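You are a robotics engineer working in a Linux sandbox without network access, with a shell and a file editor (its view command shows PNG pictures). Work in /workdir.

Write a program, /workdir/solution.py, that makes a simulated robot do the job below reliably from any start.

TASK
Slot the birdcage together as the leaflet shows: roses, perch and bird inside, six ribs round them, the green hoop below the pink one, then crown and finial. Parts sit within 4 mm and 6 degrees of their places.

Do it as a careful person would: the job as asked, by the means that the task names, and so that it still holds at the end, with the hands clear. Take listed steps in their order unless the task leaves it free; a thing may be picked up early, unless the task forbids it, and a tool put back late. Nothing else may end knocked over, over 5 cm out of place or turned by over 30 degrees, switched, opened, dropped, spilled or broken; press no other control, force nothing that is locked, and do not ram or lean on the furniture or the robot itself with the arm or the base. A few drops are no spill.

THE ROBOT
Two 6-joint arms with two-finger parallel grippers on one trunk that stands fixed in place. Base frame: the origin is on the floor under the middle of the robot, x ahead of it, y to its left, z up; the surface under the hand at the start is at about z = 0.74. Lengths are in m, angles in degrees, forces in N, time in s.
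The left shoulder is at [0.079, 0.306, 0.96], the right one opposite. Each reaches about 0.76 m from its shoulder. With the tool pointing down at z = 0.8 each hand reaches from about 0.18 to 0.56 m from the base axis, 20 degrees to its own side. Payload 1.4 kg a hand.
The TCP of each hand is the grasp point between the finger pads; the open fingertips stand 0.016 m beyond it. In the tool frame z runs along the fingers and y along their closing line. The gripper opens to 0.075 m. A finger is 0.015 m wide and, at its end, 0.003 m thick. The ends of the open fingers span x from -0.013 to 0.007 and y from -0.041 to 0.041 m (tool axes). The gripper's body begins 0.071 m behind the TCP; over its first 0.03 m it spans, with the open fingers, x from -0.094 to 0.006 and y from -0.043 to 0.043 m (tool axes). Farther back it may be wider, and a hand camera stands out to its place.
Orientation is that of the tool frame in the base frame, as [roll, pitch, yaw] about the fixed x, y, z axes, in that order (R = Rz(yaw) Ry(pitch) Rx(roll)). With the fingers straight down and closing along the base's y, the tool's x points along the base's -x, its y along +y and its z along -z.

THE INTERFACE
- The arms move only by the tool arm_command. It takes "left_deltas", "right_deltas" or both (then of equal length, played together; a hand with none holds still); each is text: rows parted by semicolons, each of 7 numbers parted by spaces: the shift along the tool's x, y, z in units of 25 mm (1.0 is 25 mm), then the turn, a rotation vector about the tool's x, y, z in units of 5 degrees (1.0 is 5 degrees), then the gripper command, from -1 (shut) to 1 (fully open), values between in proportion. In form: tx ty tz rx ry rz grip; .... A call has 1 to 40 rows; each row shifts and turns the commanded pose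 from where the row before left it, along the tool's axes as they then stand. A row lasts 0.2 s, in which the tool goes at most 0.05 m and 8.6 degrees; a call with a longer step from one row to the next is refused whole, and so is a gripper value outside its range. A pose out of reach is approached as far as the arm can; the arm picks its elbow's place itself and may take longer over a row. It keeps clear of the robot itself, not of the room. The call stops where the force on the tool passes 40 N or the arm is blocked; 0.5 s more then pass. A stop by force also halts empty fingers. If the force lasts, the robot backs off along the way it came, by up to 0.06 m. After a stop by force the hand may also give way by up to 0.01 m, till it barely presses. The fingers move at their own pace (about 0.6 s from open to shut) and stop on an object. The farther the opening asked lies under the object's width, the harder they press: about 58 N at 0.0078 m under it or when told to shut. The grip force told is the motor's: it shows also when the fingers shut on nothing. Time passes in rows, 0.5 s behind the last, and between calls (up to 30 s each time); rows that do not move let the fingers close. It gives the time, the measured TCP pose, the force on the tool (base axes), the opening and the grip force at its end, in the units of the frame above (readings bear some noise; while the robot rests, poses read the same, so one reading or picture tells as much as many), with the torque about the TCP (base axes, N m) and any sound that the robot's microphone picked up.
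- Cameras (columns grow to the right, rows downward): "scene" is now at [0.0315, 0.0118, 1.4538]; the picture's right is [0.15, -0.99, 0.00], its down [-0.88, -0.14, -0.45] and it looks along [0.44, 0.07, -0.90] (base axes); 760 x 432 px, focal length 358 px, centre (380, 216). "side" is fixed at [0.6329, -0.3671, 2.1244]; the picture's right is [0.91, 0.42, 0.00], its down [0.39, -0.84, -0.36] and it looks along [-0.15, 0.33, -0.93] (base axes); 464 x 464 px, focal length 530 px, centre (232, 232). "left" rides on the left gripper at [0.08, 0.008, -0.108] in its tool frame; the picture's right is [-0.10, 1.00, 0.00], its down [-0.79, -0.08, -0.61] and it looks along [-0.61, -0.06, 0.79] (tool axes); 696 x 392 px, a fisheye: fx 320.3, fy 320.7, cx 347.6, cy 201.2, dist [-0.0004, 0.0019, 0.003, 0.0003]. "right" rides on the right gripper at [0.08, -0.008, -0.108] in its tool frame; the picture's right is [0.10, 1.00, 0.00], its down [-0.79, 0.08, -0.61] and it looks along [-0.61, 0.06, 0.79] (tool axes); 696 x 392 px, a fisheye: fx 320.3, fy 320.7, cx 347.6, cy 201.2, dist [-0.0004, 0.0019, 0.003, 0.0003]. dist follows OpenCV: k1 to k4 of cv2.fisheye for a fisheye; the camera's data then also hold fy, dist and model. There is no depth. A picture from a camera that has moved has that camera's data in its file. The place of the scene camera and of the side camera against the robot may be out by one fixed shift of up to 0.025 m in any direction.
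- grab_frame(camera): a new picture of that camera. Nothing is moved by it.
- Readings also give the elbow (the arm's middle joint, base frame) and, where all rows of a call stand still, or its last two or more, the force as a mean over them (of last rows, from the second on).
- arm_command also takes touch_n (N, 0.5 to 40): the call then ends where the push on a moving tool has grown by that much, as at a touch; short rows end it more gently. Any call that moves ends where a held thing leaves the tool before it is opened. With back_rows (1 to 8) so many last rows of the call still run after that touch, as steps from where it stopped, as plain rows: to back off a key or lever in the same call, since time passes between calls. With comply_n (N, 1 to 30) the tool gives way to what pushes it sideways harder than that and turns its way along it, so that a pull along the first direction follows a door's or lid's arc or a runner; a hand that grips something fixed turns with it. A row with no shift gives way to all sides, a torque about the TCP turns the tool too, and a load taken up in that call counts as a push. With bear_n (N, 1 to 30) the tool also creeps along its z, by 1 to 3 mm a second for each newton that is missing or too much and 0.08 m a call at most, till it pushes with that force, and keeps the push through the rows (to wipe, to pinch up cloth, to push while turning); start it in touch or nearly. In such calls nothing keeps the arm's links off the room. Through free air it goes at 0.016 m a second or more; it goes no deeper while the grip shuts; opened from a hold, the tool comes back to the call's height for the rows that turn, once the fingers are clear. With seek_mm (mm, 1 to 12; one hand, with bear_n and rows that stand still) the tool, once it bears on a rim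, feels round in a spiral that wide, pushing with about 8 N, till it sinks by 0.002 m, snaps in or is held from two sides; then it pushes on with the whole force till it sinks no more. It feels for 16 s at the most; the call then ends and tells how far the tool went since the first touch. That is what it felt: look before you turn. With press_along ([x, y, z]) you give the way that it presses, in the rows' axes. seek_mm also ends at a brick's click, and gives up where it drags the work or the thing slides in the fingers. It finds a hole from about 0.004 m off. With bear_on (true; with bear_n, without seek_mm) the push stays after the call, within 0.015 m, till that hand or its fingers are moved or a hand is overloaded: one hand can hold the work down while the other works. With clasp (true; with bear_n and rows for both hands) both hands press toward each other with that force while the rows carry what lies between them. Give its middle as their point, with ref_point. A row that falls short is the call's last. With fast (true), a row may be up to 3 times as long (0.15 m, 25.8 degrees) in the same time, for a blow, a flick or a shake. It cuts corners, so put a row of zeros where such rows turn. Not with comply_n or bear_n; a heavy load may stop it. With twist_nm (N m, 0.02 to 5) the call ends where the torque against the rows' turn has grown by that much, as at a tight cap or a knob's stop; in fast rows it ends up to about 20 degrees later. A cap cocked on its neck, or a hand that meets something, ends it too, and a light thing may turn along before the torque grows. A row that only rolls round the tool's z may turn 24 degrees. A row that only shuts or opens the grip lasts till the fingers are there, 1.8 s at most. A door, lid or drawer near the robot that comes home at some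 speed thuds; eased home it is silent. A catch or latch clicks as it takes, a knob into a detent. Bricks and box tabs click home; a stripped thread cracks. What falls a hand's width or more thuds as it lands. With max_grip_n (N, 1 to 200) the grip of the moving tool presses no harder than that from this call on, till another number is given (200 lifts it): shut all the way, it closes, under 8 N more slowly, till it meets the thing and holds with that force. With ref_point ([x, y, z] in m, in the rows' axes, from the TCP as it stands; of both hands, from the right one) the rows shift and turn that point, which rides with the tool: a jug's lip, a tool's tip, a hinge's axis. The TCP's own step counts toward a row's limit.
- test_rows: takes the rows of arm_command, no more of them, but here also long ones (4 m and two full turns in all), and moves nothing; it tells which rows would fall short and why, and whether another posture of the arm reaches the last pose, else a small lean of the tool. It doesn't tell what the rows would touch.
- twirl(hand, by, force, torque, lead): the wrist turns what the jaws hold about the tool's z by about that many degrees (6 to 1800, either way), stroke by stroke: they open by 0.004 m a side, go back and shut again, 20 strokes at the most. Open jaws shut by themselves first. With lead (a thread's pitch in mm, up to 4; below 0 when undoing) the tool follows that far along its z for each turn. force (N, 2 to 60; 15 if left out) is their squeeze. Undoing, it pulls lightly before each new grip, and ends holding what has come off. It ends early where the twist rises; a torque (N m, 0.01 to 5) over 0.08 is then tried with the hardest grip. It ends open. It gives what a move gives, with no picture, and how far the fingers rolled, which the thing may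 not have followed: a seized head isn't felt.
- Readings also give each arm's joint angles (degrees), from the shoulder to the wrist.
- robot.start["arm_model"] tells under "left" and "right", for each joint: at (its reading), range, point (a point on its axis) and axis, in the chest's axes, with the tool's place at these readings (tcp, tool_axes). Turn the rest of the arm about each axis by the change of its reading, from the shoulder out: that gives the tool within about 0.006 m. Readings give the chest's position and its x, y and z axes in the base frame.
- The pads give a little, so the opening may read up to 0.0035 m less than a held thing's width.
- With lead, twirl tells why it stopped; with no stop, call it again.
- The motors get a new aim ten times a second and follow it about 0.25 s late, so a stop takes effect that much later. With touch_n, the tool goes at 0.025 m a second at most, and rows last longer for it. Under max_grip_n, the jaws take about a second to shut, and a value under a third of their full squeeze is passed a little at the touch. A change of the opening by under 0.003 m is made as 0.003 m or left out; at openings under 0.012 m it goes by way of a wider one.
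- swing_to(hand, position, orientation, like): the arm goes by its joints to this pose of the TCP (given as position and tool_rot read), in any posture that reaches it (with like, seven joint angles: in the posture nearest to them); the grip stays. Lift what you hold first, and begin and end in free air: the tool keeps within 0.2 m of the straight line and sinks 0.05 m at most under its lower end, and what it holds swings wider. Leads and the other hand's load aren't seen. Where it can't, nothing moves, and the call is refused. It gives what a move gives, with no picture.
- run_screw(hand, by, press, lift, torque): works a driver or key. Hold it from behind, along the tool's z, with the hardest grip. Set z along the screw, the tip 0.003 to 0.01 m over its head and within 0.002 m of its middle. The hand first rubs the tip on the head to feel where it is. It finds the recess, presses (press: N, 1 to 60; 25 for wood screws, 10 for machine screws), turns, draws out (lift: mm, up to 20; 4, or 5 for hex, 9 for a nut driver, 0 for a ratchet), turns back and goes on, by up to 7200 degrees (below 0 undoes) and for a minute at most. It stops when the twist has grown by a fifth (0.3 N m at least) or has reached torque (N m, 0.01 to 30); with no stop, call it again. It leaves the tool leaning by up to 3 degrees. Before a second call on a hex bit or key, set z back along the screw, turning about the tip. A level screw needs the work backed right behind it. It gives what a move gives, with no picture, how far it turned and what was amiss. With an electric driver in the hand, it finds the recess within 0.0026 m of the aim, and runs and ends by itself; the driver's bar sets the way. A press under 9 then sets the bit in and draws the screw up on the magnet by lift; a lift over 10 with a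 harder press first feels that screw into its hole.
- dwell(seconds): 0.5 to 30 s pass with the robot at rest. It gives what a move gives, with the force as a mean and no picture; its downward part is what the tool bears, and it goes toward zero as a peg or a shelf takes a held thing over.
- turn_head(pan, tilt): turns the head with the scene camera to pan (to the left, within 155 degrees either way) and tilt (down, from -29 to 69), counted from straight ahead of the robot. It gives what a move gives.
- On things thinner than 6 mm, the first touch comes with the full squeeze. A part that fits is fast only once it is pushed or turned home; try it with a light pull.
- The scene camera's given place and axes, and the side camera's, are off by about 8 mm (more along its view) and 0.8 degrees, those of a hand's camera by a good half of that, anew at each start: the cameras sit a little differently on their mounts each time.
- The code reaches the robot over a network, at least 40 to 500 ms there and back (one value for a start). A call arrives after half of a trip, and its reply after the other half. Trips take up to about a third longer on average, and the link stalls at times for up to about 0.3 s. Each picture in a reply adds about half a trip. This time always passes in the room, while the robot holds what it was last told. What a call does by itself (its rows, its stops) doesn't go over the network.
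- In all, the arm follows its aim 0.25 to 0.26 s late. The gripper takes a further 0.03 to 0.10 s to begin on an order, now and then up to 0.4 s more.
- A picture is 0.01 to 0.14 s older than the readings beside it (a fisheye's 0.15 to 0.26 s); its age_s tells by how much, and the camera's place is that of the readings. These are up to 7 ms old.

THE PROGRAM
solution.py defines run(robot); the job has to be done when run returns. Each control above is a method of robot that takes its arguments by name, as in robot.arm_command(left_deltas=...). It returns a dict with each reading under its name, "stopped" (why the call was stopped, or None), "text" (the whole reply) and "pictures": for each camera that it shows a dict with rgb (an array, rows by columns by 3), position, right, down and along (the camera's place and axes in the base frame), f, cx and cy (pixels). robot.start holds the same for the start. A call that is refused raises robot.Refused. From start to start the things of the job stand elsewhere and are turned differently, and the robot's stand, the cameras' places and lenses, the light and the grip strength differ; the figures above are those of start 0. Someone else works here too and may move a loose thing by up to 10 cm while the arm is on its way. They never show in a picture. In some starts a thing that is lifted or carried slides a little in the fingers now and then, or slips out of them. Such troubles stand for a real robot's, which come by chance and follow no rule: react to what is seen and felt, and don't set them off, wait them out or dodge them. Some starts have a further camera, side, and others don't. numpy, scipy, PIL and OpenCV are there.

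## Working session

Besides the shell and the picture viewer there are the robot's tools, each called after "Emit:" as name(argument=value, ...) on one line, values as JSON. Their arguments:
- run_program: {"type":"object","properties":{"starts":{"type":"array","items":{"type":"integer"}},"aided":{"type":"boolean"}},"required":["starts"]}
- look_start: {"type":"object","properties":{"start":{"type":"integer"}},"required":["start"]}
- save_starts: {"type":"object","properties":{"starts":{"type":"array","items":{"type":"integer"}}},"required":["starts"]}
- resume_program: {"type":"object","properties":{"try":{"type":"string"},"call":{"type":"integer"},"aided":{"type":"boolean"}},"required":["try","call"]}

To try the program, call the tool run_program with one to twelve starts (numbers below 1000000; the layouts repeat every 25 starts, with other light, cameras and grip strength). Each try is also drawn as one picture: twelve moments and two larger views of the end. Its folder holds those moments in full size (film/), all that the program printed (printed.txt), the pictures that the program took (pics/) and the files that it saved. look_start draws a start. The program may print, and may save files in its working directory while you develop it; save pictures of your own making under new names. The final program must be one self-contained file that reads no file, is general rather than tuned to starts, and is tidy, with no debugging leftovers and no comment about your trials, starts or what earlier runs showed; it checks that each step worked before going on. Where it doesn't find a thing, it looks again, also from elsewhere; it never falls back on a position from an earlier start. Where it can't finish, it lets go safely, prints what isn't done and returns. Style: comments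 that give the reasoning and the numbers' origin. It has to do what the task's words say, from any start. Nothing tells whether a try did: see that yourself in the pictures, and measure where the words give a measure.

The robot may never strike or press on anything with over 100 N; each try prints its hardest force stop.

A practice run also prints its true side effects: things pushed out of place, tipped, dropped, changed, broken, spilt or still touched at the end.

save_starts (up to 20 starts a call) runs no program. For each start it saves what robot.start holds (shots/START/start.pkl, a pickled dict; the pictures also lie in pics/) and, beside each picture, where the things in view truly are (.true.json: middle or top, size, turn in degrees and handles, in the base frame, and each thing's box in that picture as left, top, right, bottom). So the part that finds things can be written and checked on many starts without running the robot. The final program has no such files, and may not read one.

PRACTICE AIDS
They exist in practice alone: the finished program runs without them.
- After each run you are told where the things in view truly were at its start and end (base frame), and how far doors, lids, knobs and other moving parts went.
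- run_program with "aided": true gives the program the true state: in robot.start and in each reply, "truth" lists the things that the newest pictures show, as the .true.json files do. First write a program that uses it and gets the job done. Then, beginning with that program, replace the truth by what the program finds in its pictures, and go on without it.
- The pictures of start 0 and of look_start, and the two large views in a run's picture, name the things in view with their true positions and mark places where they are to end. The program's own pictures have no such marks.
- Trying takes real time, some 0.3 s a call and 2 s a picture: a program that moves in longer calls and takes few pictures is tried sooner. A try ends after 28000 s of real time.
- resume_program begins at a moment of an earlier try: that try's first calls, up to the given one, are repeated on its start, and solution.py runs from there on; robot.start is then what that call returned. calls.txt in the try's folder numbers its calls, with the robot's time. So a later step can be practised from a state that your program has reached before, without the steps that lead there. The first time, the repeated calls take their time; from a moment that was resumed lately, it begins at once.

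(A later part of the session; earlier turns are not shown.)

```bash
cd /workdir && rm -f runs/011_*/*.pkl runs/015_*/*.pkl runs/016_*/*.pkl && du -sh /workdir && cp src/*.py src_v7/ && rmdir src_v5 src_v6
cat src/i_grasps.py src/k_plan.py
```

```text
2.0G	/workdir
# ----------------------------------------------------------------------------------------------
# Grasps, and where each part belongs
# ----------------------------------------------------------------------------------------------

# G is the tool's pose in the part's frame. cost ranks them: 0 for a firm, plain hold, 3 for a makeshift.
Grasp = collections.namedtuple("Grasp", "G width cost")
SPARE = 18              # the jaws open by so much more than the part is wide, where there is room


def fan(centre, closing, width, cost=0.0, depths=(7,), both_ways=True, step=15):
    """All grasps that close along one line, the fingers coming from any side. depth: the line's z in the tool."""
    closing = unit(closing)
    first = unit(np.cross(closing, Z if abs(closing[2]) < 0.9 else X))
    grasps = []
    for y in (closing, -closing)[:1 + both_ways]:
        for angle, depth in itertools.product(range(0, 360, step), depths):
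            z = turn(y * angle) @ first
            x = np.cross(y, z)
            # The pad's middle lies further back in x the further up the finger it is.
            grasps.append(Grasp(pose(np.c_[x, y, z], np.array(centre) - depth * z + 0.3 * (14 - depth) * x), width,
                                cost + 0.15 * max(depth - 7, 0)))
    return grasps


def off_a_top(grasps, up, underside):
    """For a flat part that lies on the mat: these grasps raised till the fingertips end 1 mm over its underside."""
    raised = []
    for G, width, cost in grasps:
        if G[:3, 2] @ up < -0.6:
            lowest = (carry(G, [[FINGER_FRONT, 0, 16], [FINGER[0, 1], 0, 16]]) @ up).min()
            raised.append(Grasp(shifted(G, up * (underside + 1 - lowest)), width, cost + 1))
    return raised


def rib_grasps():
    """By its faces at various heights, or, less firmly, by its edges. The lower, the nearer the hold is to the tab."""
    grasps = [g for r, z, cost in ((63, 22, 0.5), (60.5, 50, 0), (59, 75, 0), (55.5, 100, 0.2), (52.5, 120, 0.8), (24, 149, 3.5))
              for g in fan([r - SLOT_RADIUS, 0, z], Y, RIB_THICKNESS, cost, depths=(3, 9))]
    for r, z, width, cost in ((63.2, 22, 18, 2.4), (60, 58, 12.5, 2.8), (59, 75, 14, 3.0)):
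        edges = fan([r - SLOT_RADIUS, 0, z], X, width, cost)
        grasps += edges + off_a_top(edges, Y, -RIB_THICKNESS / 2) + off_a_top(edges, -Y, -RIB_THICKNESS / 2)
    return grasps


def bird_grasps():
    """Across the wings; by the tail; from the peg's tip to the back; from beak to tail; by the head; or round the
    breast, one pad in the hollow behind the head."""
    grasps = fan([-1, 0, 15], Y, 22, depths=(7, 11)) + fan([-22, 0, 16.5], [0.42, 0, 0.91], 2, 3.0, depths=(9, 13))
    grasps += fan([-2, 0, 8.5], [-0.15, 0, 1], 34, 3.5, depths=(8, 12)) + fan([0, 0, 22], [1, 0, 0.15], 53, 2.2, depths=(8, 12))
    grasps += [g for yaw in (50, 70, 90, 110, 130) for g in fan([13.5, 0, 27], heading(yaw), 14, 3.5, depths=(11,))]
    spine, nape = turn(-Y * 32)[:, 0], turn(-Y * 32)[:, 2]      # a plane square to nape touches both back and head
    for lean in range(-60, 61, 15):
        around = fan([8.3, 0, 18.5], turn(spine * lean) @ nape, 23, 1.0 + abs(lean) / 100, depths=(8, 12))
        grasps += [g for g in around if abs(g.G[:3, 2] @ spine) < 0.6]
    return grasps


def hoop_grasps(inner):
    return fan([-inner - 26, 0, 3], Y, 14, depths=(10, 13), step=5)


def without_clashes(kind, grasps):
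    """Those grasps whose open fingers come in clear of the part itself, and that shut on nothing wider."""
    tree, kept = cKDTree(SOLIDS[kind].skin(1.5)), []
    for grasp in grasps:
        gaps = []
        for opening, back in ((grasp.width + 4, 0), (grasp.width + SPARE, 15), (grasp.width + SPARE, 35)):
            centres, radii = gripper_balls(round(opening))
            gaps.append(tree.query(carry(grasp.G, centres - Z * back), distance_upper_bound=50)[0] - radii)
            gaps.append(gaps[-1][centres[:, 2] < -70] - 4)          # the body keeps further off than the fingers
        if np.concatenate(gaps).min() > 0:
            kept.append(grasp)
    return kept


# A round part's twins stand in for the grasps that close the other way round.
GRASPS = {kind: without_clashes(kind, grasps) for kind, grasps in {
    "rose": fan(Z * 15.5, Y, 27, depths=(5, 9), both_ways=False, step=10),
    "perch": (fan(Z * 46.5, Y, 16, depths=(7, 11), both_ways=False, step=10)
              + fan(Z * 24, Y, 14, 1.0, depths=(7, 11), both_ways=False, step=10)
              + fan(Z * 20.5, Z, 61, 3.0, depths=(10,), step=360)),                 # end to end
    "finial": fan(Z * 15, Y, 16, depths=(7, 11), both_ways=False, step=10),
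    "crown": fan(Z * 6.5, Y, 55, depths=(10, 13), both_ways=False, step=10),
    "bird": bird_grasps(),
    "rib": rib_grasps(),
    "green hoop": hoop_grasps(GREEN_INNER),
    "pink hoop": hoop_grasps(PINK_INNER),
}.items()}

ROUND, PEGGED = ("rose", "perch", "finial", "crown"), ("rose", "perch", "bird", "rib", "finial")


def twins(kind):
    """The turns that leave a part looking the same."""
    step = 15 if kind in ROUND else 180 if "hoop" in kind else 360
    return np.array([pose(turn(Z * a)) for a in range(0, 360, step)])


def in_slot(angle):
    return pose(turn(Z * angle), heading(angle) * SLOT_RADIUS + Z * FLOOR_TOP)


def over_floor(height, yaw=0.0):
    return pose(turn(Z * yaw), Z * (FLOOR_TOP + height))


# The leaflet's order. The far ribs go in first, while the near side is still open to reach through. The hoops lie on
# the ribs' two ledges with their tabs front and back, the crown on the ribs' shoulders; the bird looks to the right.
PLACES = ([("rose", pose(p=heading(angle) * ROSE_RADIUS + Z * FLOOR_TOP)) for angle in ROSE_ANGLES]
          + [("perch", over_floor(0)), ("bird", over_floor(51, -70))]
          + [("rib", in_slot(angle)) for angle in SLOT_ANGLES]
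          + [("green hoop", over_floor(35)), ("pink hoop", over_floor(88)), ("crown", over_floor(155)),
             ("finial", over_floor(176))])
IN_RACK = [pose(turn(Z * 180), [-14.3, 145 + 46 * k, RACK_TOP]) for k in range(6)]
ON_RAILS = {"green hoop": pose(p=[10, -187, 8]), "pink hoop": pose(p=[10, -366, 8])}


def first_place(kind):
    return [name for name, _ in PLACES].index(kind)


# How far above its place a part first has to fit (a peg's length; for the green hoop the upper ledge, for the pink one
# where the ribs' arcs begin), and how far above it the part is free to move sideways.
ENTRY = {"rose": 8, "perch": 10, "bird": 8, "rib": 18, "green hoop": 52, "pink hoop": 24, "crown": 10, "finial": 8}
FREE = {"rose": 20, "perch": 22, "bird": 18, "rib": 28, "green hoop": 145, "pink hoop": 93, "crown": 22, "finial": 18}
# The place whose part bears a kind, where that part has play in its own seat; and the place that, once filled, shuts it in.
BEARER = {"bird": 3, "finial": 13}
SHUT_IN_BY = {"rose": 8, "perch": 4, "bird": 8, "rib": 11, "green hoop": 12, "pink hoop": 13, "crown": 14}
STAND_OFF = 35          # the hand comes in, and backs off, by this much

# away is the direction from the tool's pose to its stand-off: back along the fingers, or else straight up.
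Stance = collections.namedtuple("Stance", "cost hand grasp tool opening away")


def moved(poses, by):
    poses = np.array(poses)
    poses[..., :3, 3] += by
    return poses


def backed(poses):
    return moved(poses, -STAND_OFF * poses[..., :3, 2])


def stand_off(stance):
    return shifted(stance.tool, STAND_OFF * stance.away)


def stances(room, hand, kind, T, lift, grasps, margin=1.0, turns=None):
    """The ways in which a hand can hold a part that is at T, open there, back off, and go up by lift; best first.

    Plans are made with a margin of 1; less is asked of a hold that is already taken, or where there is no other way.
    turns are further poses of the part, relative to T, that will do as well."""
    if not grasps:
        return []
    tools = (T @ (twins(kind) if turns is None else turns))[:, None] @ np.array([g.G for g in grasps])
    which, tools = np.tile(np.arange(len(grasps)), len(tools)), tools.reshape(-1, 4, 4)
    reach = np.minimum(*(joints_for(hand, room.board @ poses)[1] for poses in (tools, moved(tools, Z * lift))))
    left = reach > 7 * margin
    left[left] = room.roughly_clear(tools[left], 2 * margin)
    widths, itself, found = np.array([g.width for g in grasps])[which], cKDTree(carry(T, SOLIDS[kind].skin())), []

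    def sieve(those, gaps, by, jaws):
        gaps = np.minimum(gaps, room.clearance(hand, moved(tools[those], by), jaws))
        return those[gaps > 2.5 * margin], gaps[gaps > 2.5 * margin]

    for width in set(widths):
        rest, least = np.nonzero(left & (widths == width))[0], 30.0
        for up, jaws in ((0, width + 6), (lift / 2, width), (lift, width)):
            rest, least = sieve(rest, least, up * Z, jaws)
        for spare, upward in itertools.product((SPARE, 10, 6), (False, True)):
            away, opening = np.where(upward, Z, -tools[:, :3, 2]), min(width + spare, WIDEST)
            use = left[rest] & (joints_for(hand, room.board @ moved(tools[rest], STAND_OFF * away[rest]))[1] > 5 * margin)
            those, gaps = rest[use], least[use]
            for back in (0, 15, STAND_OFF):
                those, gaps = sieve(those, gaps, back * away[those], opening)
                if upward and back:
                    centres, radii = gripper_balls(round(opening))
                    apart = itself.query(place_all(moved(tools[those], back * Z), centres), distance_upper_bound=40)[0] - radii
                    those, gaps = those[apart.min(1) > 1.5], gaps[apart.min(1) > 1.5]
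            # A hold turns out some degrees off the planned one, which swings the camera and the wrist by some 8 mm.
            risks = max(margin - 0.4, 0) * np.maximum(10 - room.outer_clearance(hand, tools[those]), 0)
            for k, gap, risk in zip(those, gaps, risks):
                left[k], grasp = False, grasps[which[k]]
                cost = grasp.cost / 2 + (SPARE - spare) ** 2 / 45 + 0.2 * upward + 6 / gap + 25 / min(reach[k], 35) + risk
                found.append(Stance(cost, hand, grasp, tools[k], opening, away[k]))
    return sorted(found, key=lambda s: s.cost)


def best_of_each(stances_):
    """The cheapest stance for each hand and grasp, from a list that is sorted by cost."""
    best = {}
    for stance in stances_:
        best.setdefault((stance.hand, id(stance.grasp)), stance)
    return best
# ----------------------------------------------------------------------------------------------
# Planning. A part goes to its place in the hand that picks it up if one grasp serves at both ends;
# else it is stood where, and turned as, it can be taken better, or it changes hands in the air.
# ----------------------------------------------------------------------------------------------

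PICK_LIFT = 30
SIGHT = np.array([-0.33, 0, 0.94])        # in the tool: the camera's best line of sight, clear of the fingertips

Meeting = collections.namedtuple("Meeting", "cost hold giver_tool taker")
Relay = collections.namedtuple("Relay", "cost hold stance")


def either_hand(room, *what):
    return sorted((stance for hand in HANDS for stance in stances(room, hand, *what)), key=lambda s: s.cost)


def direct_pick(picks, placings):
    """The cheapest pick whose hand and grasp also serve at the place, as (cost, pick), or None."""
    best = best_of_each(placings)
    pairs = [(pick.cost + best[key].cost, pick) for key, pick in best_of_each(picks).items() if key in best]
    return min(pairs, key=lambda pair: pair[0], default=None)


@functools.lru_cache(2)
def giving_poses(hand):
    """Easy poses in the space that both arms share (base frame), with a cost that keeps the part low over the table."""
    turns = [tool_turn(*angles) for angles in itertools.product(range(-180, 180, 20), (15, 35, 55, 75), range(-90, 91, 30))]
    spots = np.array(list(itertools.product((290, 345, 400), range(-160, 161, 80), (830, 870, 920, 980))), float)
    poses = np.tile(np.eye(4), (len(spots), len(turns), 1, 1))
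    poses[..., :3, :3], poses[..., :3, 3] = turns, spots[:, None]
    poses = poses.reshape(-1, 4, 4)
    reach = np.minimum(*(joints_for(hand, T)[1] for T in (poses, backed(poses))))
    poses, reach = poses[reach > 15], reach[reach > 15]
    return poses, 25 / np.minimum(reach, 35) + (poses[:, 2, 3] - 830) / 100 + (400 - poses[:, 0, 3]) / 150


def gap_between_grippers(relative, widths):
    """The least gap while the taker comes in open and shuts, and the giver opens. relative: taker in giver."""
    gap = np.inf
    for giver, taker, back in ((SPARE, 0, 0), (0, SPARE, 0), (0, SPARE, 18), (0, 0, 0), (SPARE, 0, -18)):
        (a, r), (b, s) = (gripper_balls(round(min(w + spare, WIDEST))) for w, spare in zip(widths, (giver, taker)))
        gap = min(gap, (cdist(a + Z * min(back, 0), carry(relative, b - Z * max(back, 0))) - r[:, None] - s).min())
        if gap < 4:
            break
    return gap


def near_any(poses, others, mm, degrees):
    """Which of an array of poses lie within so many mm and degrees of one of the others."""
    others = np.reshape(others, (-1, 4, 4))
    cosines = (np.einsum("aij,bij->ab", poses[:, :3, :3], others[:, :3, :3]) - 1) / 2
    return ((cdist(poses[:, :3, 3], others[:, :3, 3]) < mm) & (cosines > np.cos(np.radians(degrees)))).any(1)


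def blindness(eyes, points):
    """A cost for each pose of a hand's camera that misses its point, or has too little mat in view to be located by it."""
    mat = np.tile(np.mgrid[-200:141:40, -440:441:40, :1].reshape(3, -1).T, (len(eyes), 1, 1))
    seen = (np.concatenate([points[:, None], mat], 1) - eyes[:, None, :3, 3]) @ eyes[:, :3, :3]
    outside = np.maximum(angle_between(seen, seen * [1, 0, 1]) - 33, angle_between(seen * [1, 0, 1], Z) - 53)
    steradians = 40 ** 2 * eyes[:, 2, 3] * np.sum((outside[:, 1:] < 0) / np.linalg.norm(seen[:, 1:], axis=-1) ** 3, 1)
    return np.clip(outside[:, 0] / 10, 0, 2) + 1.2 * (steradians < 0.12)


def find_meeting(room, kind, holds, takings, shunned=()):
    """The best way to pass a part from one of the holds to one of the takings of the other hand, or None.

    shunned are tool poses that the giver keeps away from."""
    solid, turns = SOLIDS[kind], twins(kind)[::3 if kind in ROUND else 1]
    pairs = [(hold.cost + taking.cost, hold, taking, inverse(hold.grasp.G) @ twin @ taking.grasp.G)
             for hold in best_of_each(holds).values() for taking in best_of_each(takings).values()
             if hold.hand != taking.hand for twin in turns]
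    # Two grippers can't come from nearly the same side; and the further apart they hold, the safer.
    pairs = sorted((p for p in pairs if p[3][2, 2] < 0.6), key=lambda p: p[0] + 30 / (10 + np.linalg.norm(p[3][:3, 3])))
    givers, found, tried = {}, [], 0
    for cost, hold, taking, relative in pairs[:3000]:
        gap = gap_between_grippers(relative, (hold.grasp.width, taking.grasp.width))
        if gap < 4:
            continue
        if hold.hand not in givers:
            poses, costs = giving_poses(hold.hand)
            poses = inverse(room.board) @ poses
            clear = room.roughly_clear(poses, 20) & ~near_any(poses, shunned, 70, 35)
            givers[hold.hand] = poses[clear], costs[clear]
        poses, costs = givers[hold.hand]
        takers = poses @ relative
        reach = np.minimum(*(joints_for(taking.hand, room.board @ T)[1] for T in (takers, backed(takers))))
        those = np.nonzero(reach > 12)[0]
        those = those[room.roughly_clear(takers[those], 20) & room.roughly_clear(backed(takers[those]), 15)]
        # The taker's camera should have the mat behind the part, and not the bright wall.
        costs = cost + 15 / min(gap, 25) + costs + 25 / np.clip(reach, 1, 35) + 1.5 * (takers[:, 2, :3] @ SIGHT + 1)
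        opening, load = min(taking.grasp.width + SPARE, WIDEST), (solid, inverse(hold.grasp.G))
        for k in those[np.argsort(costs[those])[:12]]:
            (a, r), (b, s) = (arm_balls(hand, room.board, T[None], WIDEST) for hand, T in ((hold.hand, poses[k]), (taking.hand, takers[k])))
            arms_apart = gaps_to_arm(a[:, r > 20], r[r > 20], (b[0, s > 20], s[s > 20])).min() > 10
            if (arms_apart and room.clearance(hold.hand, np.array([poses[k], backed(poses[k])]), 40, load).min() > 18
                    and room.clearance(taking.hand, np.array([takers[k], backed(takers[k])]), opening).min() > 15):
                found.append(Meeting(costs[k], hold, poses[k], taking._replace(tool=takers[k], opening=opening, away=-takers[k, :3, 2])))
                break
        tried += 1
        if len(found) >= 8 or tried > (40 if found else 200):
            break
    return min(found, key=lambda m: m.cost, default=None)


def go_betweens(kind, held, placings):
    """Holds of the other hand that leave room both for the present hold and for one that serves at the place."""
    def go_together(a, b):
        relatives = inverse(a.G) @ twins(kind)[::3 if kind in ROUND else 1] @ b.G
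        return any(T[2, 2] < 0 and gap_between_grippers(T, (a.width, b.width)) > 6 for T in relatives)

    onward = [s.grasp for s in best_of_each(placings).values() if s.hand == held.hand][:6]
    return [Stance(g.cost / 2, OTHER[held.hand], g, None, None, None) for g in GRASPS[kind]
            if go_together(held.grasp, g) and any(go_together(g, last) for last in onward)]


def free_spots(room, kind):
    """Places on the bare mat with room round them, those midway between the arms first, no two close together."""
    radius = min(SOLIDS[kind].radius, 35)
    spots = np.array([(x, y, 0.0) for x in range(-190, 121, 15) for y in range(-400, 401, 15)])
    spots = spots[in_box(spots, MAT, -radius - 8)]
    space = room.tree.query(spots)[0] - radius
    base = carry(room.board, spots)
    cost = np.hypot((base[:, 0] - 400) / 120, base[:, 1] / 200) + 15 / np.clip(space, 1, 40)
    chosen = []
    for k in np.argsort(cost):
        if space[k] > 8 and all(np.linalg.norm(spots[k] - spot) > 70 for spot in chosen):
            chosen.append(spots[k])
    return chosen[:7]


def find_relay(room, kind, holds, placings, rests, margin=1.0):
    """The best way to set a part down, from one of the holds and in one of the rests, to be taken straight to its place."""
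    solid, found = SOLIDS[kind], []
    holds, placing_grasps = best_of_each(holds), list({id(s.grasp): s.grasp for s in placings}.values())[:16]
    for number, spot in enumerate(free_spots(room, kind)):
        for rest in rests:
            for yaw in range(0, 1 if kind in ROUND and abs(rest[2, 2]) > 0.99 else 360, 30):
                R = turn(Z * yaw) @ rest
                T = pose(R, spot - (R @ solid.middle) * [1, 1, 0] - Z * (solid.all_corners @ R[2]).min())
                onward = direct_pick(either_hand(room, kind, T, PICK_LIFT, placing_grasps), placings)
                for hand in {hand for hand, _ in holds} if onward else ():
                    grasps = [hold.grasp for hold in holds.values() if hold.hand == hand][:8]
                    for stance in stances(room, hand, kind, T, PICK_LIFT, grasps, margin)[:20]:
                        hold = holds[hand, id(stance.grasp)]
                        found.append(Relay(hold.cost + stance.cost + onward[0] + 0.2 * number, hold, stance))
        if found:
            break
    return min(found, key=lambda r: r.cost, default=None)


def find_put_down(room, hand, kind, P, opening):
    """The stance that brings a held part lowest onto a free spot of the mat, however it then tips over, or None."""
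    solid, found = SOLIDS[kind], []
    turns = np.array([tool_turn(*angles) for angles in itertools.product(range(-180, 180, 20), range(0, 81, 10), range(-90, 91, 30))])
    corners, middle = place_all(np.array([pose(R) for R in turns]), carry(P, solid.all_corners)), turns @ carry(P, solid.middle)
    lowest = corners[..., 2].min(1)
    for number, spot in enumerate(free_spots(room, kind)):
        tools = np.tile(np.eye(4), (len(turns), 1, 1))
        tools[:, :3, :3], tools[:, :3, 3] = turns, spot - np.c_[middle[:, :2], lowest]
        those = np.nonzero(np.minimum(*(joints_for(hand, room.board @ T)[1] for T in (tools, backed(tools)))) > 7)[0]
        those = those[room.roughly_clear(tools[those], 3)]
        costs = (middle[:, 2] - lowest) / 10 + turns[:, 2, 2] + 0.3 * number
        those = those[np.argsort(costs[those])[:60]]
        those = those[np.minimum(room.clearance(hand, tools[those], opening, (solid, P)),
                                 room.clearance(hand, backed(tools[those]), opening)) > 2]
        found += [Stance(costs[k], hand, None, tools[k], opening, -turns[k, :, 2]) for k in those[:1]]
    return min(found, key=lambda s: s.cost, default=None)


def at_rest(kind, T, eye):
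    """A fitted pose of a loose part, set right by what is known of how things lie. eye is where it was seen from."""
    solid, axis = SOLIDS[kind], T[:3, 2]
    if kind in ROUND:
        # Its spin is free, and is chosen so that its y is level. A tilt that is close to a rest is that rest.
        tilt, level = angle_between(axis, Z), np.ptp(support_under(carry(T, solid.skin(5.0)))) == 0
        rest = min((rest[1] for rest in RESTS[kind]), key=lambda rest: abs(rest - tilt))
        tilt = rest if abs(rest - tilt) < 5 and (level or rest % 180 == 0) else tilt
        R = turn(Z * np.degrees(np.arctan2(axis[1], axis[0])) * (tilt % 180 != 0)) @ turn(Y * tilt)
        T = pose(R, carry(T, solid.middle) - R @ solid.middle)
    if kind in PEG_DEPTH and axis[2] > 0.97 and T[2, 3] - support_under(T[:3, 3]) < 4:
        return T                                                                # its peg is in a hole
    # A picture tells the distance least well, so the part slides along the line of sight till it just touches.
    points = carry(T, np.vstack([solid.skin(), solid.all_corners]))
    sunk, afloat = ((points[:, 2] - support_under(points, grow)).min() for grow in (-2.5, 2.5))
    sight = unit(eye - T[:3, 3])
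    return shifted(T, -(sunk if -8 < sunk < 0 else afloat if 0 < afloat < 3 else 0) * sight / max(sight[2], 0.5))


def vantages(room, hand, now, points, screens, balls, across, shunned):
    """Tool poses from which a hand's camera sees these points past screens and balls, best first.

    With across, a direction from which another camera looks, the best ones look at right angles to that.
    shunned are tool poses to keep away from."""
    turns = np.array([tool_turn(*angles) for angles in itertools.product(range(-180, 180, 15), range(0, 61, 12))])
    poses, costs, middle = [], [], points.mean(0)
    for distance, aside in itertools.product((170, 220, 270, 330, 400), (0, -0.4, 0.4)):
        sight = turns @ unit(SIGHT + Y * aside)
        T = np.tile(np.eye(4), (len(turns), 1, 1))
        T[:, :3, :3], T[:, :3, 3] = turns, middle - distance * sight - turns @ MOUNT[hand][:3, 3]
        cost = distance / 100 + abs(aside) + np.abs(angle_between(sight, -Z) - (30 if across is None else 55)) / 30
        poses.append(T), costs.append(cost + (0 if across is None else 3 * (sight @ unit(across)) ** 2))
    poses, costs = np.concatenate(poses), np.concatenate(costs)
    joints, reach = joints_for(hand, room.board @ poses)
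    costs += np.abs(joints - joints_for(hand, room.board @ now)[0]).max(1) / 100 + near_any(poses, shunned, 60, 20)
    those = np.nonzero(reach > 8)[0]
    those = those[room.roughly_clear(poses[those], 22)]
    those = those[np.argsort(costs[those])[:150]]
    costs[those] += blindness(poses[those] @ MOUNT[hand], np.tile(middle, (len(those), 1)))
    those = those[np.argsort(costs[those])]
    those = those[room.clearance(hand, poses[those], 50) > 20][:40]
    for k in those:
        costs[k] += 4 * (1 - in_sight(carry(poses[k], MOUNT[hand][:3, 3]), points, screens, balls).mean())
    return poses[those[np.argsort(costs[those])]]
```

```bash
cd /workdir && cat src/j_find.py src/e_shapes.py; cat tools/t46.py; ls dry
```

```text
# ----------------------------------------------------------------------------------------------
# Finding loose parts: patches of a part's colour, then every way that it can lie, then its outline
# ----------------------------------------------------------------------------------------------

MAIN_COLOUR = {"rose": "rose", "perch": "gold", "bird": "blue", "rib": "white", "green hoop": "green",
               "pink hoop": "pink", "crown": "gold", "finial": "white"}

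# The turns in which each shape comes to rest on a level top. The bird's round body lets it roll a long way over.
RESTS = {"rose": [Y * 0, Y * 61, Y * 145], "perch": [Y * 91, Y * 180], "finial": [Y * 0, Y * 90], "crown": [Y * 0],
         "bird": [X * side * roll for side in (-1, 1) for roll in (76, 90, 105, 120, 135)] + [Y * -46, Y * -160],
         "rib": [X * -90, X * 90], "green hoop": [Y * 0], "pink hoop": [Y * 0]}
PEG_DEPTH = {"rose": 8, "perch": 10, "bird": 8, "finial": 8}

Sighting = collections.namedtuple("Sighting", "score T covariance")
CONVINCING = 0.62       # a part in plain view scores 0.7 to 0.9, a patch that only has its colour under 0.6


def evidence(view, pixels, colours, known, depth=0.0):
    """For each colour, from 0 to 1: how far these pixels show it rather than what is known to be there.

    Where something known stands nearer than depth, or an arm is in the way, nothing can be told: 0.4."""
    eye, rays, rgb = view.T[:3, 3], view.rays(pixels), sample(view.balanced, pixels)
    ground = view.on_level(pixels, 0)
    expected = np.where(in_box(ground, MAT), COLOUR_NAMES.index("mat"), COLOUR_NAMES.index("wood"))
    nearest = np.full(len(rays), np.inf)
    for solid, T in [*known, *view.screens]:
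        distance, colour = solid.cast(T, eye, rays)
        expected, nearest = np.where(distance < nearest, colour, expected), np.minimum(distance, nearest)
    blind = (nearest < depth) | ~view.shows(pixels) | behind_balls(eye, rays, np.inf, view.arms)
    usual = likeness(rgb, expected)
    return [np.where(blind, 0.4, (likeness(rgb, c) + 0.04) / (likeness(rgb, c) + usual + 0.16)) for c in colours]


def patches(view, kind, known):
    """The middles of the patches on the table that have a part's colour and about its size, largest first."""
    solid, colour = SOLIDS[kind], COLOUR_NAMES.index(MAIN_COLOUR[kind])
    v, u = np.nonzero(likeness(cv2.GaussianBlur(view.balanced, (0, 0), 0.8), colour) > 0.4)
    ground = view.on_level(np.c_[u, v], 10)
    keep = in_box(ground, (TABLE_FRONT - 30, LEAFLET_FRONT, -650, 650))
    keep[keep] = evidence(view, np.c_[u, v][keep], [colour], known)[0] > 0.6
    mask = np.zeros((view.height, view.width), np.uint8)
    mask[v[keep], u[keep]] = 1
    mask = cv2.morphologyEx(cv2.morphologyEx(mask, cv2.MORPH_OPEN, np.ones((2, 2))), cv2.MORPH_CLOSE, np.ones((5, 5)))
    _, _, stats, middles = cv2.connectedComponentsWithStats(mask)
    mm = np.linalg.norm(view.on_level(middles[1:], 10) - view.T[:3, 3], axis=1) / view.f[0]
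    share = stats[1:, 4] * mm ** 2 / (len(solid.skin()) * 2.5 ** 2 / 5)       # a shape shows about a fifth of its skin
    fits = (share > 0.15) & (share < 6) & (mm < 2.6) & (stats[1:, 4] > 12)
    return middles[1:][fits][np.argsort(-share[fits])]


def rest_poses(kind, view, pixel):
    """Every way in which a part can lie with its middle seen at this pixel, and whether the ground there is level."""
    solid, eye, ray = SOLIDS[kind], view.T[:3, 3], view.rays(pixel)
    large, level = solid.radius > 50, 0.0
    for _ in range(2):
        spot = view.on_level(pixel, level + (3 if large else 12))
        around = support_under(spot + solid.radius * np.outer([0.3, 0.6, 0.9], heading(np.arange(0, 360, 10))).reshape(-1, 3))
        level = np.percentile(around, 96 if large else 50)
    poses = []
    for rest in RESTS[kind]:
        standing = kind in ROUND and rest[1] % 180 == 0
        height = -((solid.all_corners - solid.middle) @ turn(rest)[2]).min()
        middle = eye + ray * (level + height - eye[2]) / ray[2]
        for yaw in range(0, 1 if standing else 180 if "hoop" in kind else 360, 6 if large else 15):
            R = turn(Z * yaw) @ turn(rest)
            poses.append(pose(R, middle - R @ solid.middle))
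    return np.array(poses), np.ptp(around) == 0


def in_holes(kind, view, pixel):
    """The poses of a part that stands with its peg in one of the strip's holes and is seen at this pixel."""
    holes = [hole for hole in STRIP_HOLES if kind in PEG_DEPTH
             and np.linalg.norm(view.on_level(pixel, STRIP_TOP + SOLIDS[kind].middle[2]) - hole - SOLIDS[kind].middle) < 14]
    return [pose(turn(Z * yaw), hole) for hole in holes for yaw in range(0, 1 if kind in ROUND else 360, 15)]


class Cutout:
    """The evidence round one pixel on a coarse raster, against which a part's filled outline is scored."""

    def __init__(self, view, kind, pixel, known):
        self.view, self.solid, self.pixel = view, SOLIDS[kind], pixel
        distance = np.linalg.norm(view.on_level(pixel, 10) - view.T[:3, 3])
        cell = 2.0 if self.solid.radius > 50 else 1.2                          # mm
        self.step, self.half = cell * view.f[0] / distance, int(1.3 * self.solid.radius / cell) + 5
        self.slack, self.weight = int(0.6 * self.solid.radius / cell), 1 / distance
        grid = np.mgrid[-self.half - self.slack:self.half + self.slack + 1, -self.half - self.slack:self.half + self.slack + 1]
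        self.main = COLOUR_NAMES.index(MAIN_COLOUR[kind])
        self.colours = sorted(set(self.solid.colours))
        maps = evidence(view, pixel + self.step * grid[::-1].reshape(2, -1).T, self.colours, known, distance - 25)
        self.maps = {c: m.reshape(grid[0].shape).astype(np.float32) for c, m in zip(self.colours, maps)}

    def score(self, T, slide=True):
        """How well the part at T covers the evidence, 0 to 1, and T slid along the ground to where it does so best."""
        solid, size = self.solid, 2 * self.half + 1
        spots = (self.view.pixels(carry(T, solid.all_corners)) - self.pixel) / self.step + self.half
        pieces = np.split(np.int32(spots * 8), np.cumsum([len(c) for c in solid.corners])[:-1])
        label = np.zeros((size, size), np.uint8)
        for k in np.argsort(-np.linalg.norm(carry(T, solid.middles) - self.view.T[:3, 3], axis=1)):
            cv2.fillConvexPoly(label, cv2.convexHull(pieces[k]), int(solid.colours[k]) + 1, shift=3)
        rim = (cv2.dilate(label, np.ones((7, 7), np.uint8)) > 0) & (label == 0)
        i = j = self.slack
        if slide:
            stencil = np.float32(label == self.main + 1) - 0.5 * np.float32(rim)
            j, i = cv2.minMaxLoc(cv2.matchTemplate(self.maps[self.main], stencil, cv2.TM_CCORR))[3]
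        maps = {c: m[i:i + size, j:j + size] for c, m in self.maps.items()}
        # The small pieces of another colour tell which way a part points, so they count double.
        weights = {c: (label == c + 1) * (1 if c == self.main else 2) for c in self.colours}
        score = (sum(np.sum(weights[c] * maps[c]) for c in self.colours)
                 / (sum(map(np.sum, weights.values())) + np.sum(np.maximum(maps[self.main][rim] - 0.3, 0)) + 1))
        height = carry(T, solid.middle)[2]
        there = self.view.on_level(self.pixel + self.step * np.array([[j - self.slack, i - self.slack], [0, 0]]), height)
        return score, shifted(T, there[0] - there[1])


def about_middle(solid, T, mm, degrees):
    """A covariance given about a part's middle, told about its origin."""
    return spread_at(spread_of(mm, degrees), -T[:3, :3] @ solid.middle)


def seen_by(views, point):
    return [view for view in views if unhidden(view, point[None], view.screens, 25)[0]]


def sight_at(views, kind, pixel, known, hunches=()):
    """The likeliest pose of a part at a pixel of the first view, judged in all. hunches: poses it is thought to have."""
    solid, view = SOLIDS[kind], views[0]
    cutout, (poses, level) = Cutout(view, kind, pixel, known), rest_poses(kind, view, pixel)
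    trials = [(*cutout.score(T), 0.5 if level else 3.0) for T in poses]
    trials += [(*cutout.score(T, False), 0.3) for T in in_holes(kind, view, pixel)]
    trials = [t for t in sorted(trials, key=lambda t: -t[0])[:24] if t[0] > 0.3]
    if not trials and not hunches:
        return Sighting(0.0, None, None)
    middle = carry(hunches[0] if hunches else trials[0][1], solid.middle)
    others = [Cutout(v, kind, v.pixels(middle), known) for v in seen_by(views[1:], middle)[:2]]

    def joint(score, T):
        return np.average([score] + [c.score(T, False)[0] for c in others], weights=[c.weight for c in (cutout, *others)])

    chosen = []
    for _, T, give in sorted(trials, key=lambda t: -joint(*t[:2])):
        if len(chosen) < 4 and all(difference(kind, T, U)[1] > 25 or g != give for U, g in chosen):
            chosen.append((T, give))
    found = []
    for T, give in [*chosen, *((T, 1.0) for T in hunches)]:
        tip = 8 if kind == "bird" or give > 1 else 2.5
        fit = fit_solid(solid, T, about_middle(solid, T, [3, 3, give], [tip, tip, 8]),
                        [c.view for c in (cutout, *others)], known, tries=500)
        corners = carry(fit.T, solid.all_corners)
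        score = (fit.support + joint(cutout.score(fit.T, False)[0], fit.T)) / 2
        found.append(Sighting(score * ((corners[:, 2] - ground_under(corners)).min() > -8), fit.T, fit.covariance))
    return max(found, key=lambda s: s.score)


def sightings(views, kind, known, wanted):
    """Up to so many parts of a kind that the views show and that aren't among the known things."""
    spots = [(np.linalg.norm(view.on_level(pixel, 10) - view.T[:3, 3]), k, pixel)
             for k, view in enumerate(views) for pixel in patches(view, kind, known)[:6]]
    found = []
    for _, k, pixel in sorted(spots, key=lambda s: s[0]):
        middles = [carry(s.T, SOLIDS[kind].middle) for s in found]
        if any(np.linalg.norm(views[k].on_level(pixel, m[2]) - m) < SOLIDS[kind].radius for m in middles):
            continue
        sighting = sight_at([views[k], *views[:k], *views[k + 1:]], kind, pixel, known)
        if sighting.score > CONVINCING and all(difference(kind, sighting.T, s.T)[0] > 15 for s in found):
            found.append(sighting)
        if sum(s.score > CONVINCING + 0.15 for s in found) >= wanted:
            break
    return sorted(found, key=lambda s: -s.score)[:wanted]


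def difference(kind, A, B):
    """How many mm and degrees lie between two poses of a part, not counting turns that leave it the same."""
    middle = SOLIDS[kind].middle
    apart = np.linalg.norm(carry(A, middle) - carry(B, middle))
    if kind in ROUND:
        return apart, angle_between(A[:3, 2], B[:3, 2])
    return apart, min(np.linalg.norm(step_between(A, B @ twin)[3:]) for twin in twins(kind))
# ----------------------------------------------------------------------------------------------
# Shapes. Everything is a union of convex pieces, which serves for outlines, for what hides what, and
# for clearance. Sizes come from close pictures taken against the mat's grid. A part's origin is the
# point where it sits when it is in its place, z up.
# ----------------------------------------------------------------------------------------------

# Colours after white balance, as log(red/green), log(blue/green), their spreads, and a range of log brightness.
COLOURS = {
    "white": (0.00, 0.03, 0.10, 0.10, -1.2, 0.6),
    "dark": (0.00, 0.00, 0.15, 0.15, -3.0, -1.0),
    "hole": (0.00, 0.00, 0.15, 0.15, -3.0, -0.6),
    "mat": (-0.36, -0.11, 0.10, 0.08, -1.9, -0.3),
    "gold": (0.22, -0.70, 0.16, 0.25, -1.6, 0.4),
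    "wood": (0.15, -0.22, 0.14, 0.16, -1.6, 0.4),
    "orange": (0.35, -0.60, 0.20, 0.30, -1.5, 0.3),
    "blue": (-0.45, 0.30, 0.22, 0.14, -1.6, 0.3),
    "rose": (0.48, 0.25, 0.22, 0.14, -2.2, 0.3),
    "stem": (-0.10, -0.35, 0.18, 0.20, -2.8, -0.9),
    "pink": (0.33, 0.08, 0.13, 0.07, -1.5, 0.4),
    "green": (-0.22, -0.26, 0.10, 0.09, -1.5, 0.4),
}
COLOUR_NAMES = list(COLOURS)
COLOUR_TABLE = np.array(list(COLOURS.values()), np.float32)


class Solid:
    """pieces: (corner points, colour). rough(points) tells by how many mm the real outline may stray."""

    def __init__(self, pieces, rough=None):
        hulls = [ConvexHull(corners) for corners, _ in pieces]
        self.corners = [h.points[h.vertices] for h in hulls]
        self.planes = [np.unique(h.equations.round(5), axis=0) for h in hulls]
        self.colours = np.array([COLOUR_NAMES.index(colour) for _, colour in pieces])
        self.middles = np.array([(c.min(0) + c.max(0)) / 2 for c in self.corners])
        self.radii = np.array([np.linalg.norm(c - m, axis=1).max() for c, m in zip(self.corners, self.middles)])
        self.all_corners = np.vstack(self.corners)
        self.middle = (self.all_corners.min(0) + self.all_corners.max(0)) / 2
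        self.radius = np.linalg.norm(self.all_corners - self.middle, axis=1).max()
        self.rough = rough or (lambda points: np.zeros(len(points)))
        self._triangles = np.vstack([h.points[h.simplices] for h in hulls])
        self._skins = {}

    def skin(self, spacing=2.5):
        """Points on the surface, about one to a cube of that size."""
        if spacing not in self._skins:
            sides = self._triangles[:, 1:] - self._triangles[:, :1]
            area = np.linalg.norm(np.cross(sides[:, 0], sides[:, 1]), axis=1) / 2
            dice = np.random.default_rng(0)
            which = dice.choice(len(area), int(6 * area.sum() / spacing ** 2), p=area / area.sum())
            points = np.einsum("nk,nkj->nj", dice.dirichlet((1, 1, 1), len(which)), self._triangles[which])
            self._skins[spacing] = points[np.unique(np.round(points / spacing), axis=0, return_index=True)[1]]
        return self._skins[spacing]

    def cast(self, T, eye, rays):
        """How far each ray goes till it meets the solid at pose T, and the colour that it meets (-1: none)."""
        eye, rays = (eye - T[:3, 3]) @ T[:3, :3], rays @ T[:3, :3]
        distance, colour = np.full(len(rays), np.inf), np.full(len(rays), -1)
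        if not np.any(np.sum((self.middle - eye) ** 2) - (rays @ (self.middle - eye)) ** 2 < self.radius ** 2):
            return distance, colour
        offsets = self.middles - eye
        along = rays @ offsets.T
        near = (np.sum(offsets ** 2, 1) - along ** 2 < self.radii ** 2) & (along > -self.radii)
        for k in np.nonzero(near.any(0))[0]:
            those, planes = np.nonzero(near[:, k])[0], self.planes[k]
            slope = rays[those] @ planes[:, :3].T
            at = -(planes[:, :3] @ eye + planes[:, 3]) / np.where(slope == 0, 1e-12, slope)
            enters, leaves = np.where(slope < 0, at, 0).max(1), np.where(slope >= 0, at, np.inf).min(1)
            hit = (enters < leaves) & (enters < distance[those])
            distance[those[hit]], colour[those[hit]] = enters[hit], self.colours[k]
        return distance, colour


def lathe(profile, sides=20):
    """Corners of a body of revolution; profile is (z, radius) pairs. The polygon has the circle's mean radius."""
    ring = heading(np.arange(sides) * 360 / sides) * (1 + (np.pi / sides) ** 2 / 3)
    return np.vstack([ring * r + Z * z for z, r in profile])


def block(x, y, z):
    return np.array(list(itertools.product(x, y, z)), float)


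def egg(centre, radii, pitch=0.0):
    ball = lathe([(np.sin(a), np.cos(a)) for a in np.radians(np.arange(-80, 81, 20))], 16) * 1.01
    return ball * radii @ turn(-Y * pitch).T + centre


def peg(radius, length, colour="wood"):
    return lathe([(-length, 0.5 * radius), (0.25 * radius - length, 0.85 * radius),
                  (0.6 * radius - length, radius), (0.5, radius)], 12), colour


def make_rose():
    return Solid([peg(2.25, 8, "stem"), (lathe([(0, 6.1), (2, 6.1), (5, 4.8), (7, 4.8)]), "stem"),
                  (lathe([(7, 5.5), (9.5, 8.8), (13, 11.6), (16.5, 13.2), (20, 10.5), (24, 5.5)]), "rose")],
                 rough=lambda p: np.interp(p[:, 2], [6, 13], [0, 1.5]))


def make_perch():
    return Solid([peg(3.5, 10), (lathe([(0, 9), (3.5, 9), (6.5, 6)]), "gold"),
                  (lathe([(6, 6), (18, 6.8), (37, 5.8)]), "gold"), (lathe([(37, 5.8), (42, 8), (51, 8)]), "gold")])


def make_bird():
    tail = np.vstack([block([-13], [-4.5, 4.5], [11, 13.5]), block([-26], [-6, 6], [17, 19.5])])
    beak = lathe([(0, 2.2), (6.5, 0.3)], 8) @ turn(Y * 90).T + [19.5, 0, 26]
    return Solid([peg(2.5, 8), (lathe([(0, 6), (5, 5)]), "gold"), (egg([1, 0, 14], [17, 10, 11], 20), "blue"),
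                  (egg([13.5, 0, 26.7], [7.2, 7.2, 7.2]), "blue"), (beak, "orange"), (tail, "blue"),
                  (egg([-2, 8.8, 15], [13, 2.2, 6], 10), "blue"), (egg([-2, -8.8, 15], [13, 2.2, 6], 10), "blue")])


def make_finial():
    return Solid([peg(2.5, 8), (lathe([(0, 6.5), (2, 6.5), (5, 3.5)]), "white"),
                  (lathe([(5, 3.5), (8, 6), (12, 7.7), (15, 8), (19, 7.4), (24, 5.2), (28, 2.5)]), "white"),
                  (lathe([(28, 2.5), (29.5, 3.6), (32, 0.6)], 12), "white")])


def make_crown():
    return Solid([(lathe([(0, 27.5), (11, 27.5), (15, 25), (18.5, 18), (20.5, 9), (21, 3)], 36), "gold")])


# A rib, as rungs from its outer to its inner edge: (distance from the cage's axis, height over the floor).
RIB_RUNGS = np.array([
    [66, -18, 50, -18], [66, 0, 50, 0], [72, 0, 44.2, 0], [72, 2.5, 44.2, 2.5], [72, 7, 52.7, 7], [72, 25, 54.7, 25],
    [72, 35, 55, 35], [66, 35, 55, 35], [66, 42, 55.2, 42], [66, 70, 52.7, 70], [66, 87, 51.3, 87],
    [60, 87, 51.3, 87], [60, 105, 50.7, 105], [57.7, 119, 48.7, 117], [51.5, 131, 43.7, 127],
    [42, 142, 33.7, 137], [30.7, 149.5, 21.7, 143], [30.7, 155, 11, 144.5], [20.2, 155, 11, 155],
    [20.2, 161, 11, 161], [17.7, 164.7, 11, 165]])
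RIB_THICKNESS = 4


def make_rib():
    """The origin is the middle of the tab at the shoulder; x points out of the cage."""
    pieces = []
    for low, high in zip(RIB_RUNGS, RIB_RUNGS[1:]):
        if (low[1::2] != high[1::2]).any():
            quad = np.r_[low, high].reshape(4, 2)
            pieces.append(([(r - SLOT_RADIUS, side * RIB_THICKNESS / 2, z) for r, z in quad for side in (-1, 1)], "white"))
    return Solid(pieces)


def make_hoop(inner, colour):
    """A flat ring 6 mm thick with a scalloped rim and two tabs along x."""
    pieces = [([heading(a + b) * r + Z * z for b in (-5, 5) for r in (inner + 0.15, inner + 10.5) for z in (0, 6)], colour)
              for a in range(0, 360, 10)]
    pieces += [(block([side * (inner + 8), side * (inner + 35)], [-7, 7], [0, 6]), colour) for side in (-1, 1)]
    return Solid(pieces, rough=lambda p: 1.0 * (np.abs(np.hypot(p[:, 0], p[:, 1]) - inner - 10.5) < 2))


GREEN_INNER, PINK_INNER = 66.5, 60.5
SOLIDS = {"rose": make_rose(), "perch": make_perch(), "bird": make_bird(), "rib": make_rib(),
          "green hoop": make_hoop(GREEN_INNER, "green"), "pink hoop": make_hoop(PINK_INNER, "pink"),
          "crown": make_crown(), "finial": make_finial()}

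WOODWORK = Solid([(block(box[:2], box[2:], [0, top]), "wood") for box, top in BATTENS])
FLOOR = Solid([(lathe([(0, FLOOR_RADIUS), (FLOOR_TOP, FLOOR_RADIUS)], 48), "white"),
               (lathe([(0, FLOOR_RADIUS + 4), (5, FLOOR_RADIUS + 4)], 48), "white")])

# A finger in the tool's frame, from its tip back: z, x of its back edge, thickness. Its front edge is at x = 6.
FINGER = np.array([[16, -5.4, 2.4], [8, -12.6, 3.85], [0, -19.2, 5.3], [-10, -26, 7], [-20, -37, 10.9],
                   [-33, -54, 16.3], [-48, -95, 22.6], [-66, -95, 28]])
FINGER_FRONT, WIDEST = 6, 75


@functools.lru_cache(64)
def gripper_solid(opening):
    pieces = [(block([-90, 5], [-48, 48], [-88, -62]), "dark"),
              (lathe([(-200, 29), (-88, 29)], 10) - X * 44, "dark")]
    for side in (-1, 1):
        for rows in (FINGER[:4], FINGER[3:6], FINGER[5:]):
            pieces.append(([(x, side * (opening / 2 + y), z) for z, back, thick in rows
                            for x in (FINGER_FRONT, back) for y in (0, thick)], "dark"))
    return Solid(pieces)
# kinematic dry run with travel. usage: t46.py [-v] layouts...
exec(open('/workdir/tools/env.py').read())
PIC=start(0)['pictures']; BASE={h:View(PIC[h]) for h in HANDS}
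class Bot:
    Refused=KeyError
    def __init__(s,st): s.T={h:read_pose(st,h) for h in HANDS}; s.w=dict.fromkeys(HANDS,75.); s.block=dict.fromkeys(HANDS,0.); s.clock=0; s.n=0; s.rows=0; s.trace=[]
    def reply(s):
        r=dict(stopped=None,clock=s.clock)
        for h in HANDS: r.update({h+'_position':s.T[h][:3,3]/1000,h+'_tool_rot':Rotation.from_matrix(s.T[h][:3,:3]).as_euler('xyz',degrees=True),h+'_grip_width':s.w[h]/1000,h+'_wrist_force':[0,0,1]})
        return r
    def arm_command(s,**k):
        h='left' if 'left_deltas' in k else 'right'; rows=np.array([x.split() for x in k[h+'_deltas'].split(';')],float)
        for r in rows:
            assert np.linalg.norm(r[:3])*25<50 and np.linalg.norm(r[3:6])*5<8.6
            T=s.T[h]@pose(turn(r[3:6]*5),r[:3]*25); q=joints_for(h,T)[0]
            if min((q-JOINT_LOW).min(),(JOINT_HIGH-q).min())<0: print('[OUT OF REACH',h,q.round(),']',end=' '); s.clock+=2; return dict(s.reply(),**{'out of reach':'short'})
            s.T[h]=T; s.w[h]=max((r[6]+1)*37.5,s.block[h]); s.trace.append((h,s.T[h]))
        s.clock+=.2*len(rows)+.8; s.n+=1; s.rows+=len(rows); return s.reply()
class NoError:
    last_joints=np.zeros(6)
    def __init__(s,h,dq): s.h,s.dq=h,dq
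    def true_pose(s,r): return chain(s.h,joints_for(s.h,r)[0]+s.dq)[2],np.eye(6)
    def reading_for(s,T): return chain(s.h,joints_for(s.h,T)[0]-s.dq)[2]
    def moved_to(s,r): pass
class FakeRig(Rig):
    def __init__(s,n,board):
        s.robot=Bot(start(n)); s.reply=s.robot.reply(); s.board=s.anchor=board; s.blocked=False; s.floor=np.eye(4); s.error={h:NoError(h,DICE.normal(0,[.7,1,1,1.5,1.7,2.5])+DICE.normal(0,3.5)*np.array([0,-.65,1,-1.1,0,0])) for h in HANDS}; MISREAD.update({h:s.error[h].dq+DICE.normal(0,.8,6) for h in HANDS}); giving_poses.cache_clear(); print(n,{h:e.dq.round() for h,e in s.error.items()}); s.mount=MOUNT; s.aim={h:s.reading(h) for h in HANDS}; s.asked=dict.fromkeys(HANDS,WIDEST); s.pics=0
    def look(s,h,things=(),cage=()):
        v=copy.copy(BASE[h]); s._expect(h,v); v.located=True; s.pics+=1; return v
def levelled(k,T): return at_rest(k,T,T[:3,3]+Z*100)
def gs(s): return '%s w%d @%s %s o%d c%.1f'%(s.hand[0],s.grasp.width,str(carry(s.grasp.G,Z*7).round().astype(int).tolist()).replace(' ',''),th(s.tool),s.opening,s.cost)
_fw=find_way; _gr=grow_route
def grow_route(*a):
    t=time.time(); r=_gr(*a); print('[RRT %s %s %.0fs]'%(r and len(r),r and round(np.abs(np.diff(r,axis=0)).max(1).sum()),time.time()-t),end=' '); return r
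def find_way(*a):
    if len(a)==8: print('[HALF]',end=' ')
    return _fw(*a)
class Dry(Job):
    def __init__(s,n):
        d=pickle.load(open('/workdir/layouts/%d.pkl'%n,'rb')); s.rig=FakeRig(n,nudged(d['board'],np.r_[DICE.normal(0,3,3),0,0,DICE.normal(0,.6)])); s.hold=None; s.last_pick=None; s.failed=[]; s.audit_due=False; s.parts=[Part(k) for k,_ in PLACES]; s.n=n; s.last=None; s.t0=time.time()
        for k,T in d['parts']+[('rib',T) for T in IN_RACK]+list(ON_RAILS.items()): s.lost(k)[0].T=levelled(k,T)
        for h in HANDS: s.park(h)
    def sight(s,p,v): p.T=levelled(p.kind,p.T); return True
    def refit(s,p,*a): return Fit(p.T,np.eye(6),.9,100,.9)
    def follow_cage(s,v): pass
    def measure(s,*w):
        h=s.hold; g=s.rig; T=g.tool(h.hand)@h.P
        if s.goal is not None and T[2,3]<s.goal: g.robot.T[h.hand]=shifted(g.robot.T[h.hand],Z*(s.goal-T[2,3])); g.reply=g.robot.reply(); g.aim[h.hand]=g.reading(h.hand)
        s.things(); return [s.look(c) for c in (h.hand,*w)]
    goal=None
    def close_on(s,p,st): s.rig.robot.block[st.hand]=st.grasp.width; h=Job.close_on(s,p,st); s.rig.robot.block[OTHER[st.hand]]=0; k=.4 if p.solid.radius>50 else 1; h.P=nudged(h.P,DICE.normal(0,[1,.3,1,1*k,2.5*k,1*k]),Z*7); return h
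    def let_go(s,st): s.rig.robot.block[st.hand]=0; Job.let_go(s,st)
    def fetch(s,n):
        if n!=s.last: print('\n%d %s t%d/%ds:'%(s.n,PLACES[n][0][:6],s.rig.robot.clock,time.time()-s.t0),end=' '); s.last=n
        Job.fetch(s,n)
    def pick(s,p,st): print('PICK',p.kind[0],gs(st),end=' '); Job.pick(s,p,st)
    def hand_over(s,m): print('-> meet %.1f'%m.cost,th(m.giver_tool),gs(m.taker),end=' '); Job.hand_over(s,m)
    def put_down(s): print('[PUT DOWN]',end=' '); Job.put_down(s)
    def set_down(s,st): print('-> down',th(st.tool),end=' '); Job.set_down(s,st)
    def insert(s,n,st):
        print('-> in',th(st.tool),'o%d c%.1f'%(st.opening,st.cost),end=' '); s.goal=(st.tool@inverse(st.grasp.G))[2,3]
        try: Job.insert(s,n,st)
        finally: s.goal=None
    def watch(s,*a):
        r=Job.watch(s,*a)
        if not r: print('[NO WATCH]',end=' ')
        return r
    def search(s,kind=None,earlier=()): raise SystemExit('search')
    def regain(s):
        s.tr=getattr(s,'tr',0)+1; Job.regain(s)
        if s.tr>6: raise SystemExit('too many')
def fit_solid(solid,T,*a,**k): return Fit(T,np.eye(6),.9,100,.9)
if __name__=='__main__':
  for n in [int(a) for a in sys.argv[1:] if a.isdigit()]:
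    DICE=np.random.default_rng(n); J=Dry(n%25)
    try: J.assemble(); J.finish()
    except SystemExit as e: print(e)
    b=J.rig.robot; print('\n%d DONE %d/15 clock %d calls %d rows %d pics %d cpu %d'%(n,sum(p.place is not None for p in J.parts),b.clock,b.n,b.rows,J.rig.pics,time.time()-J.t0),flush=True)
```

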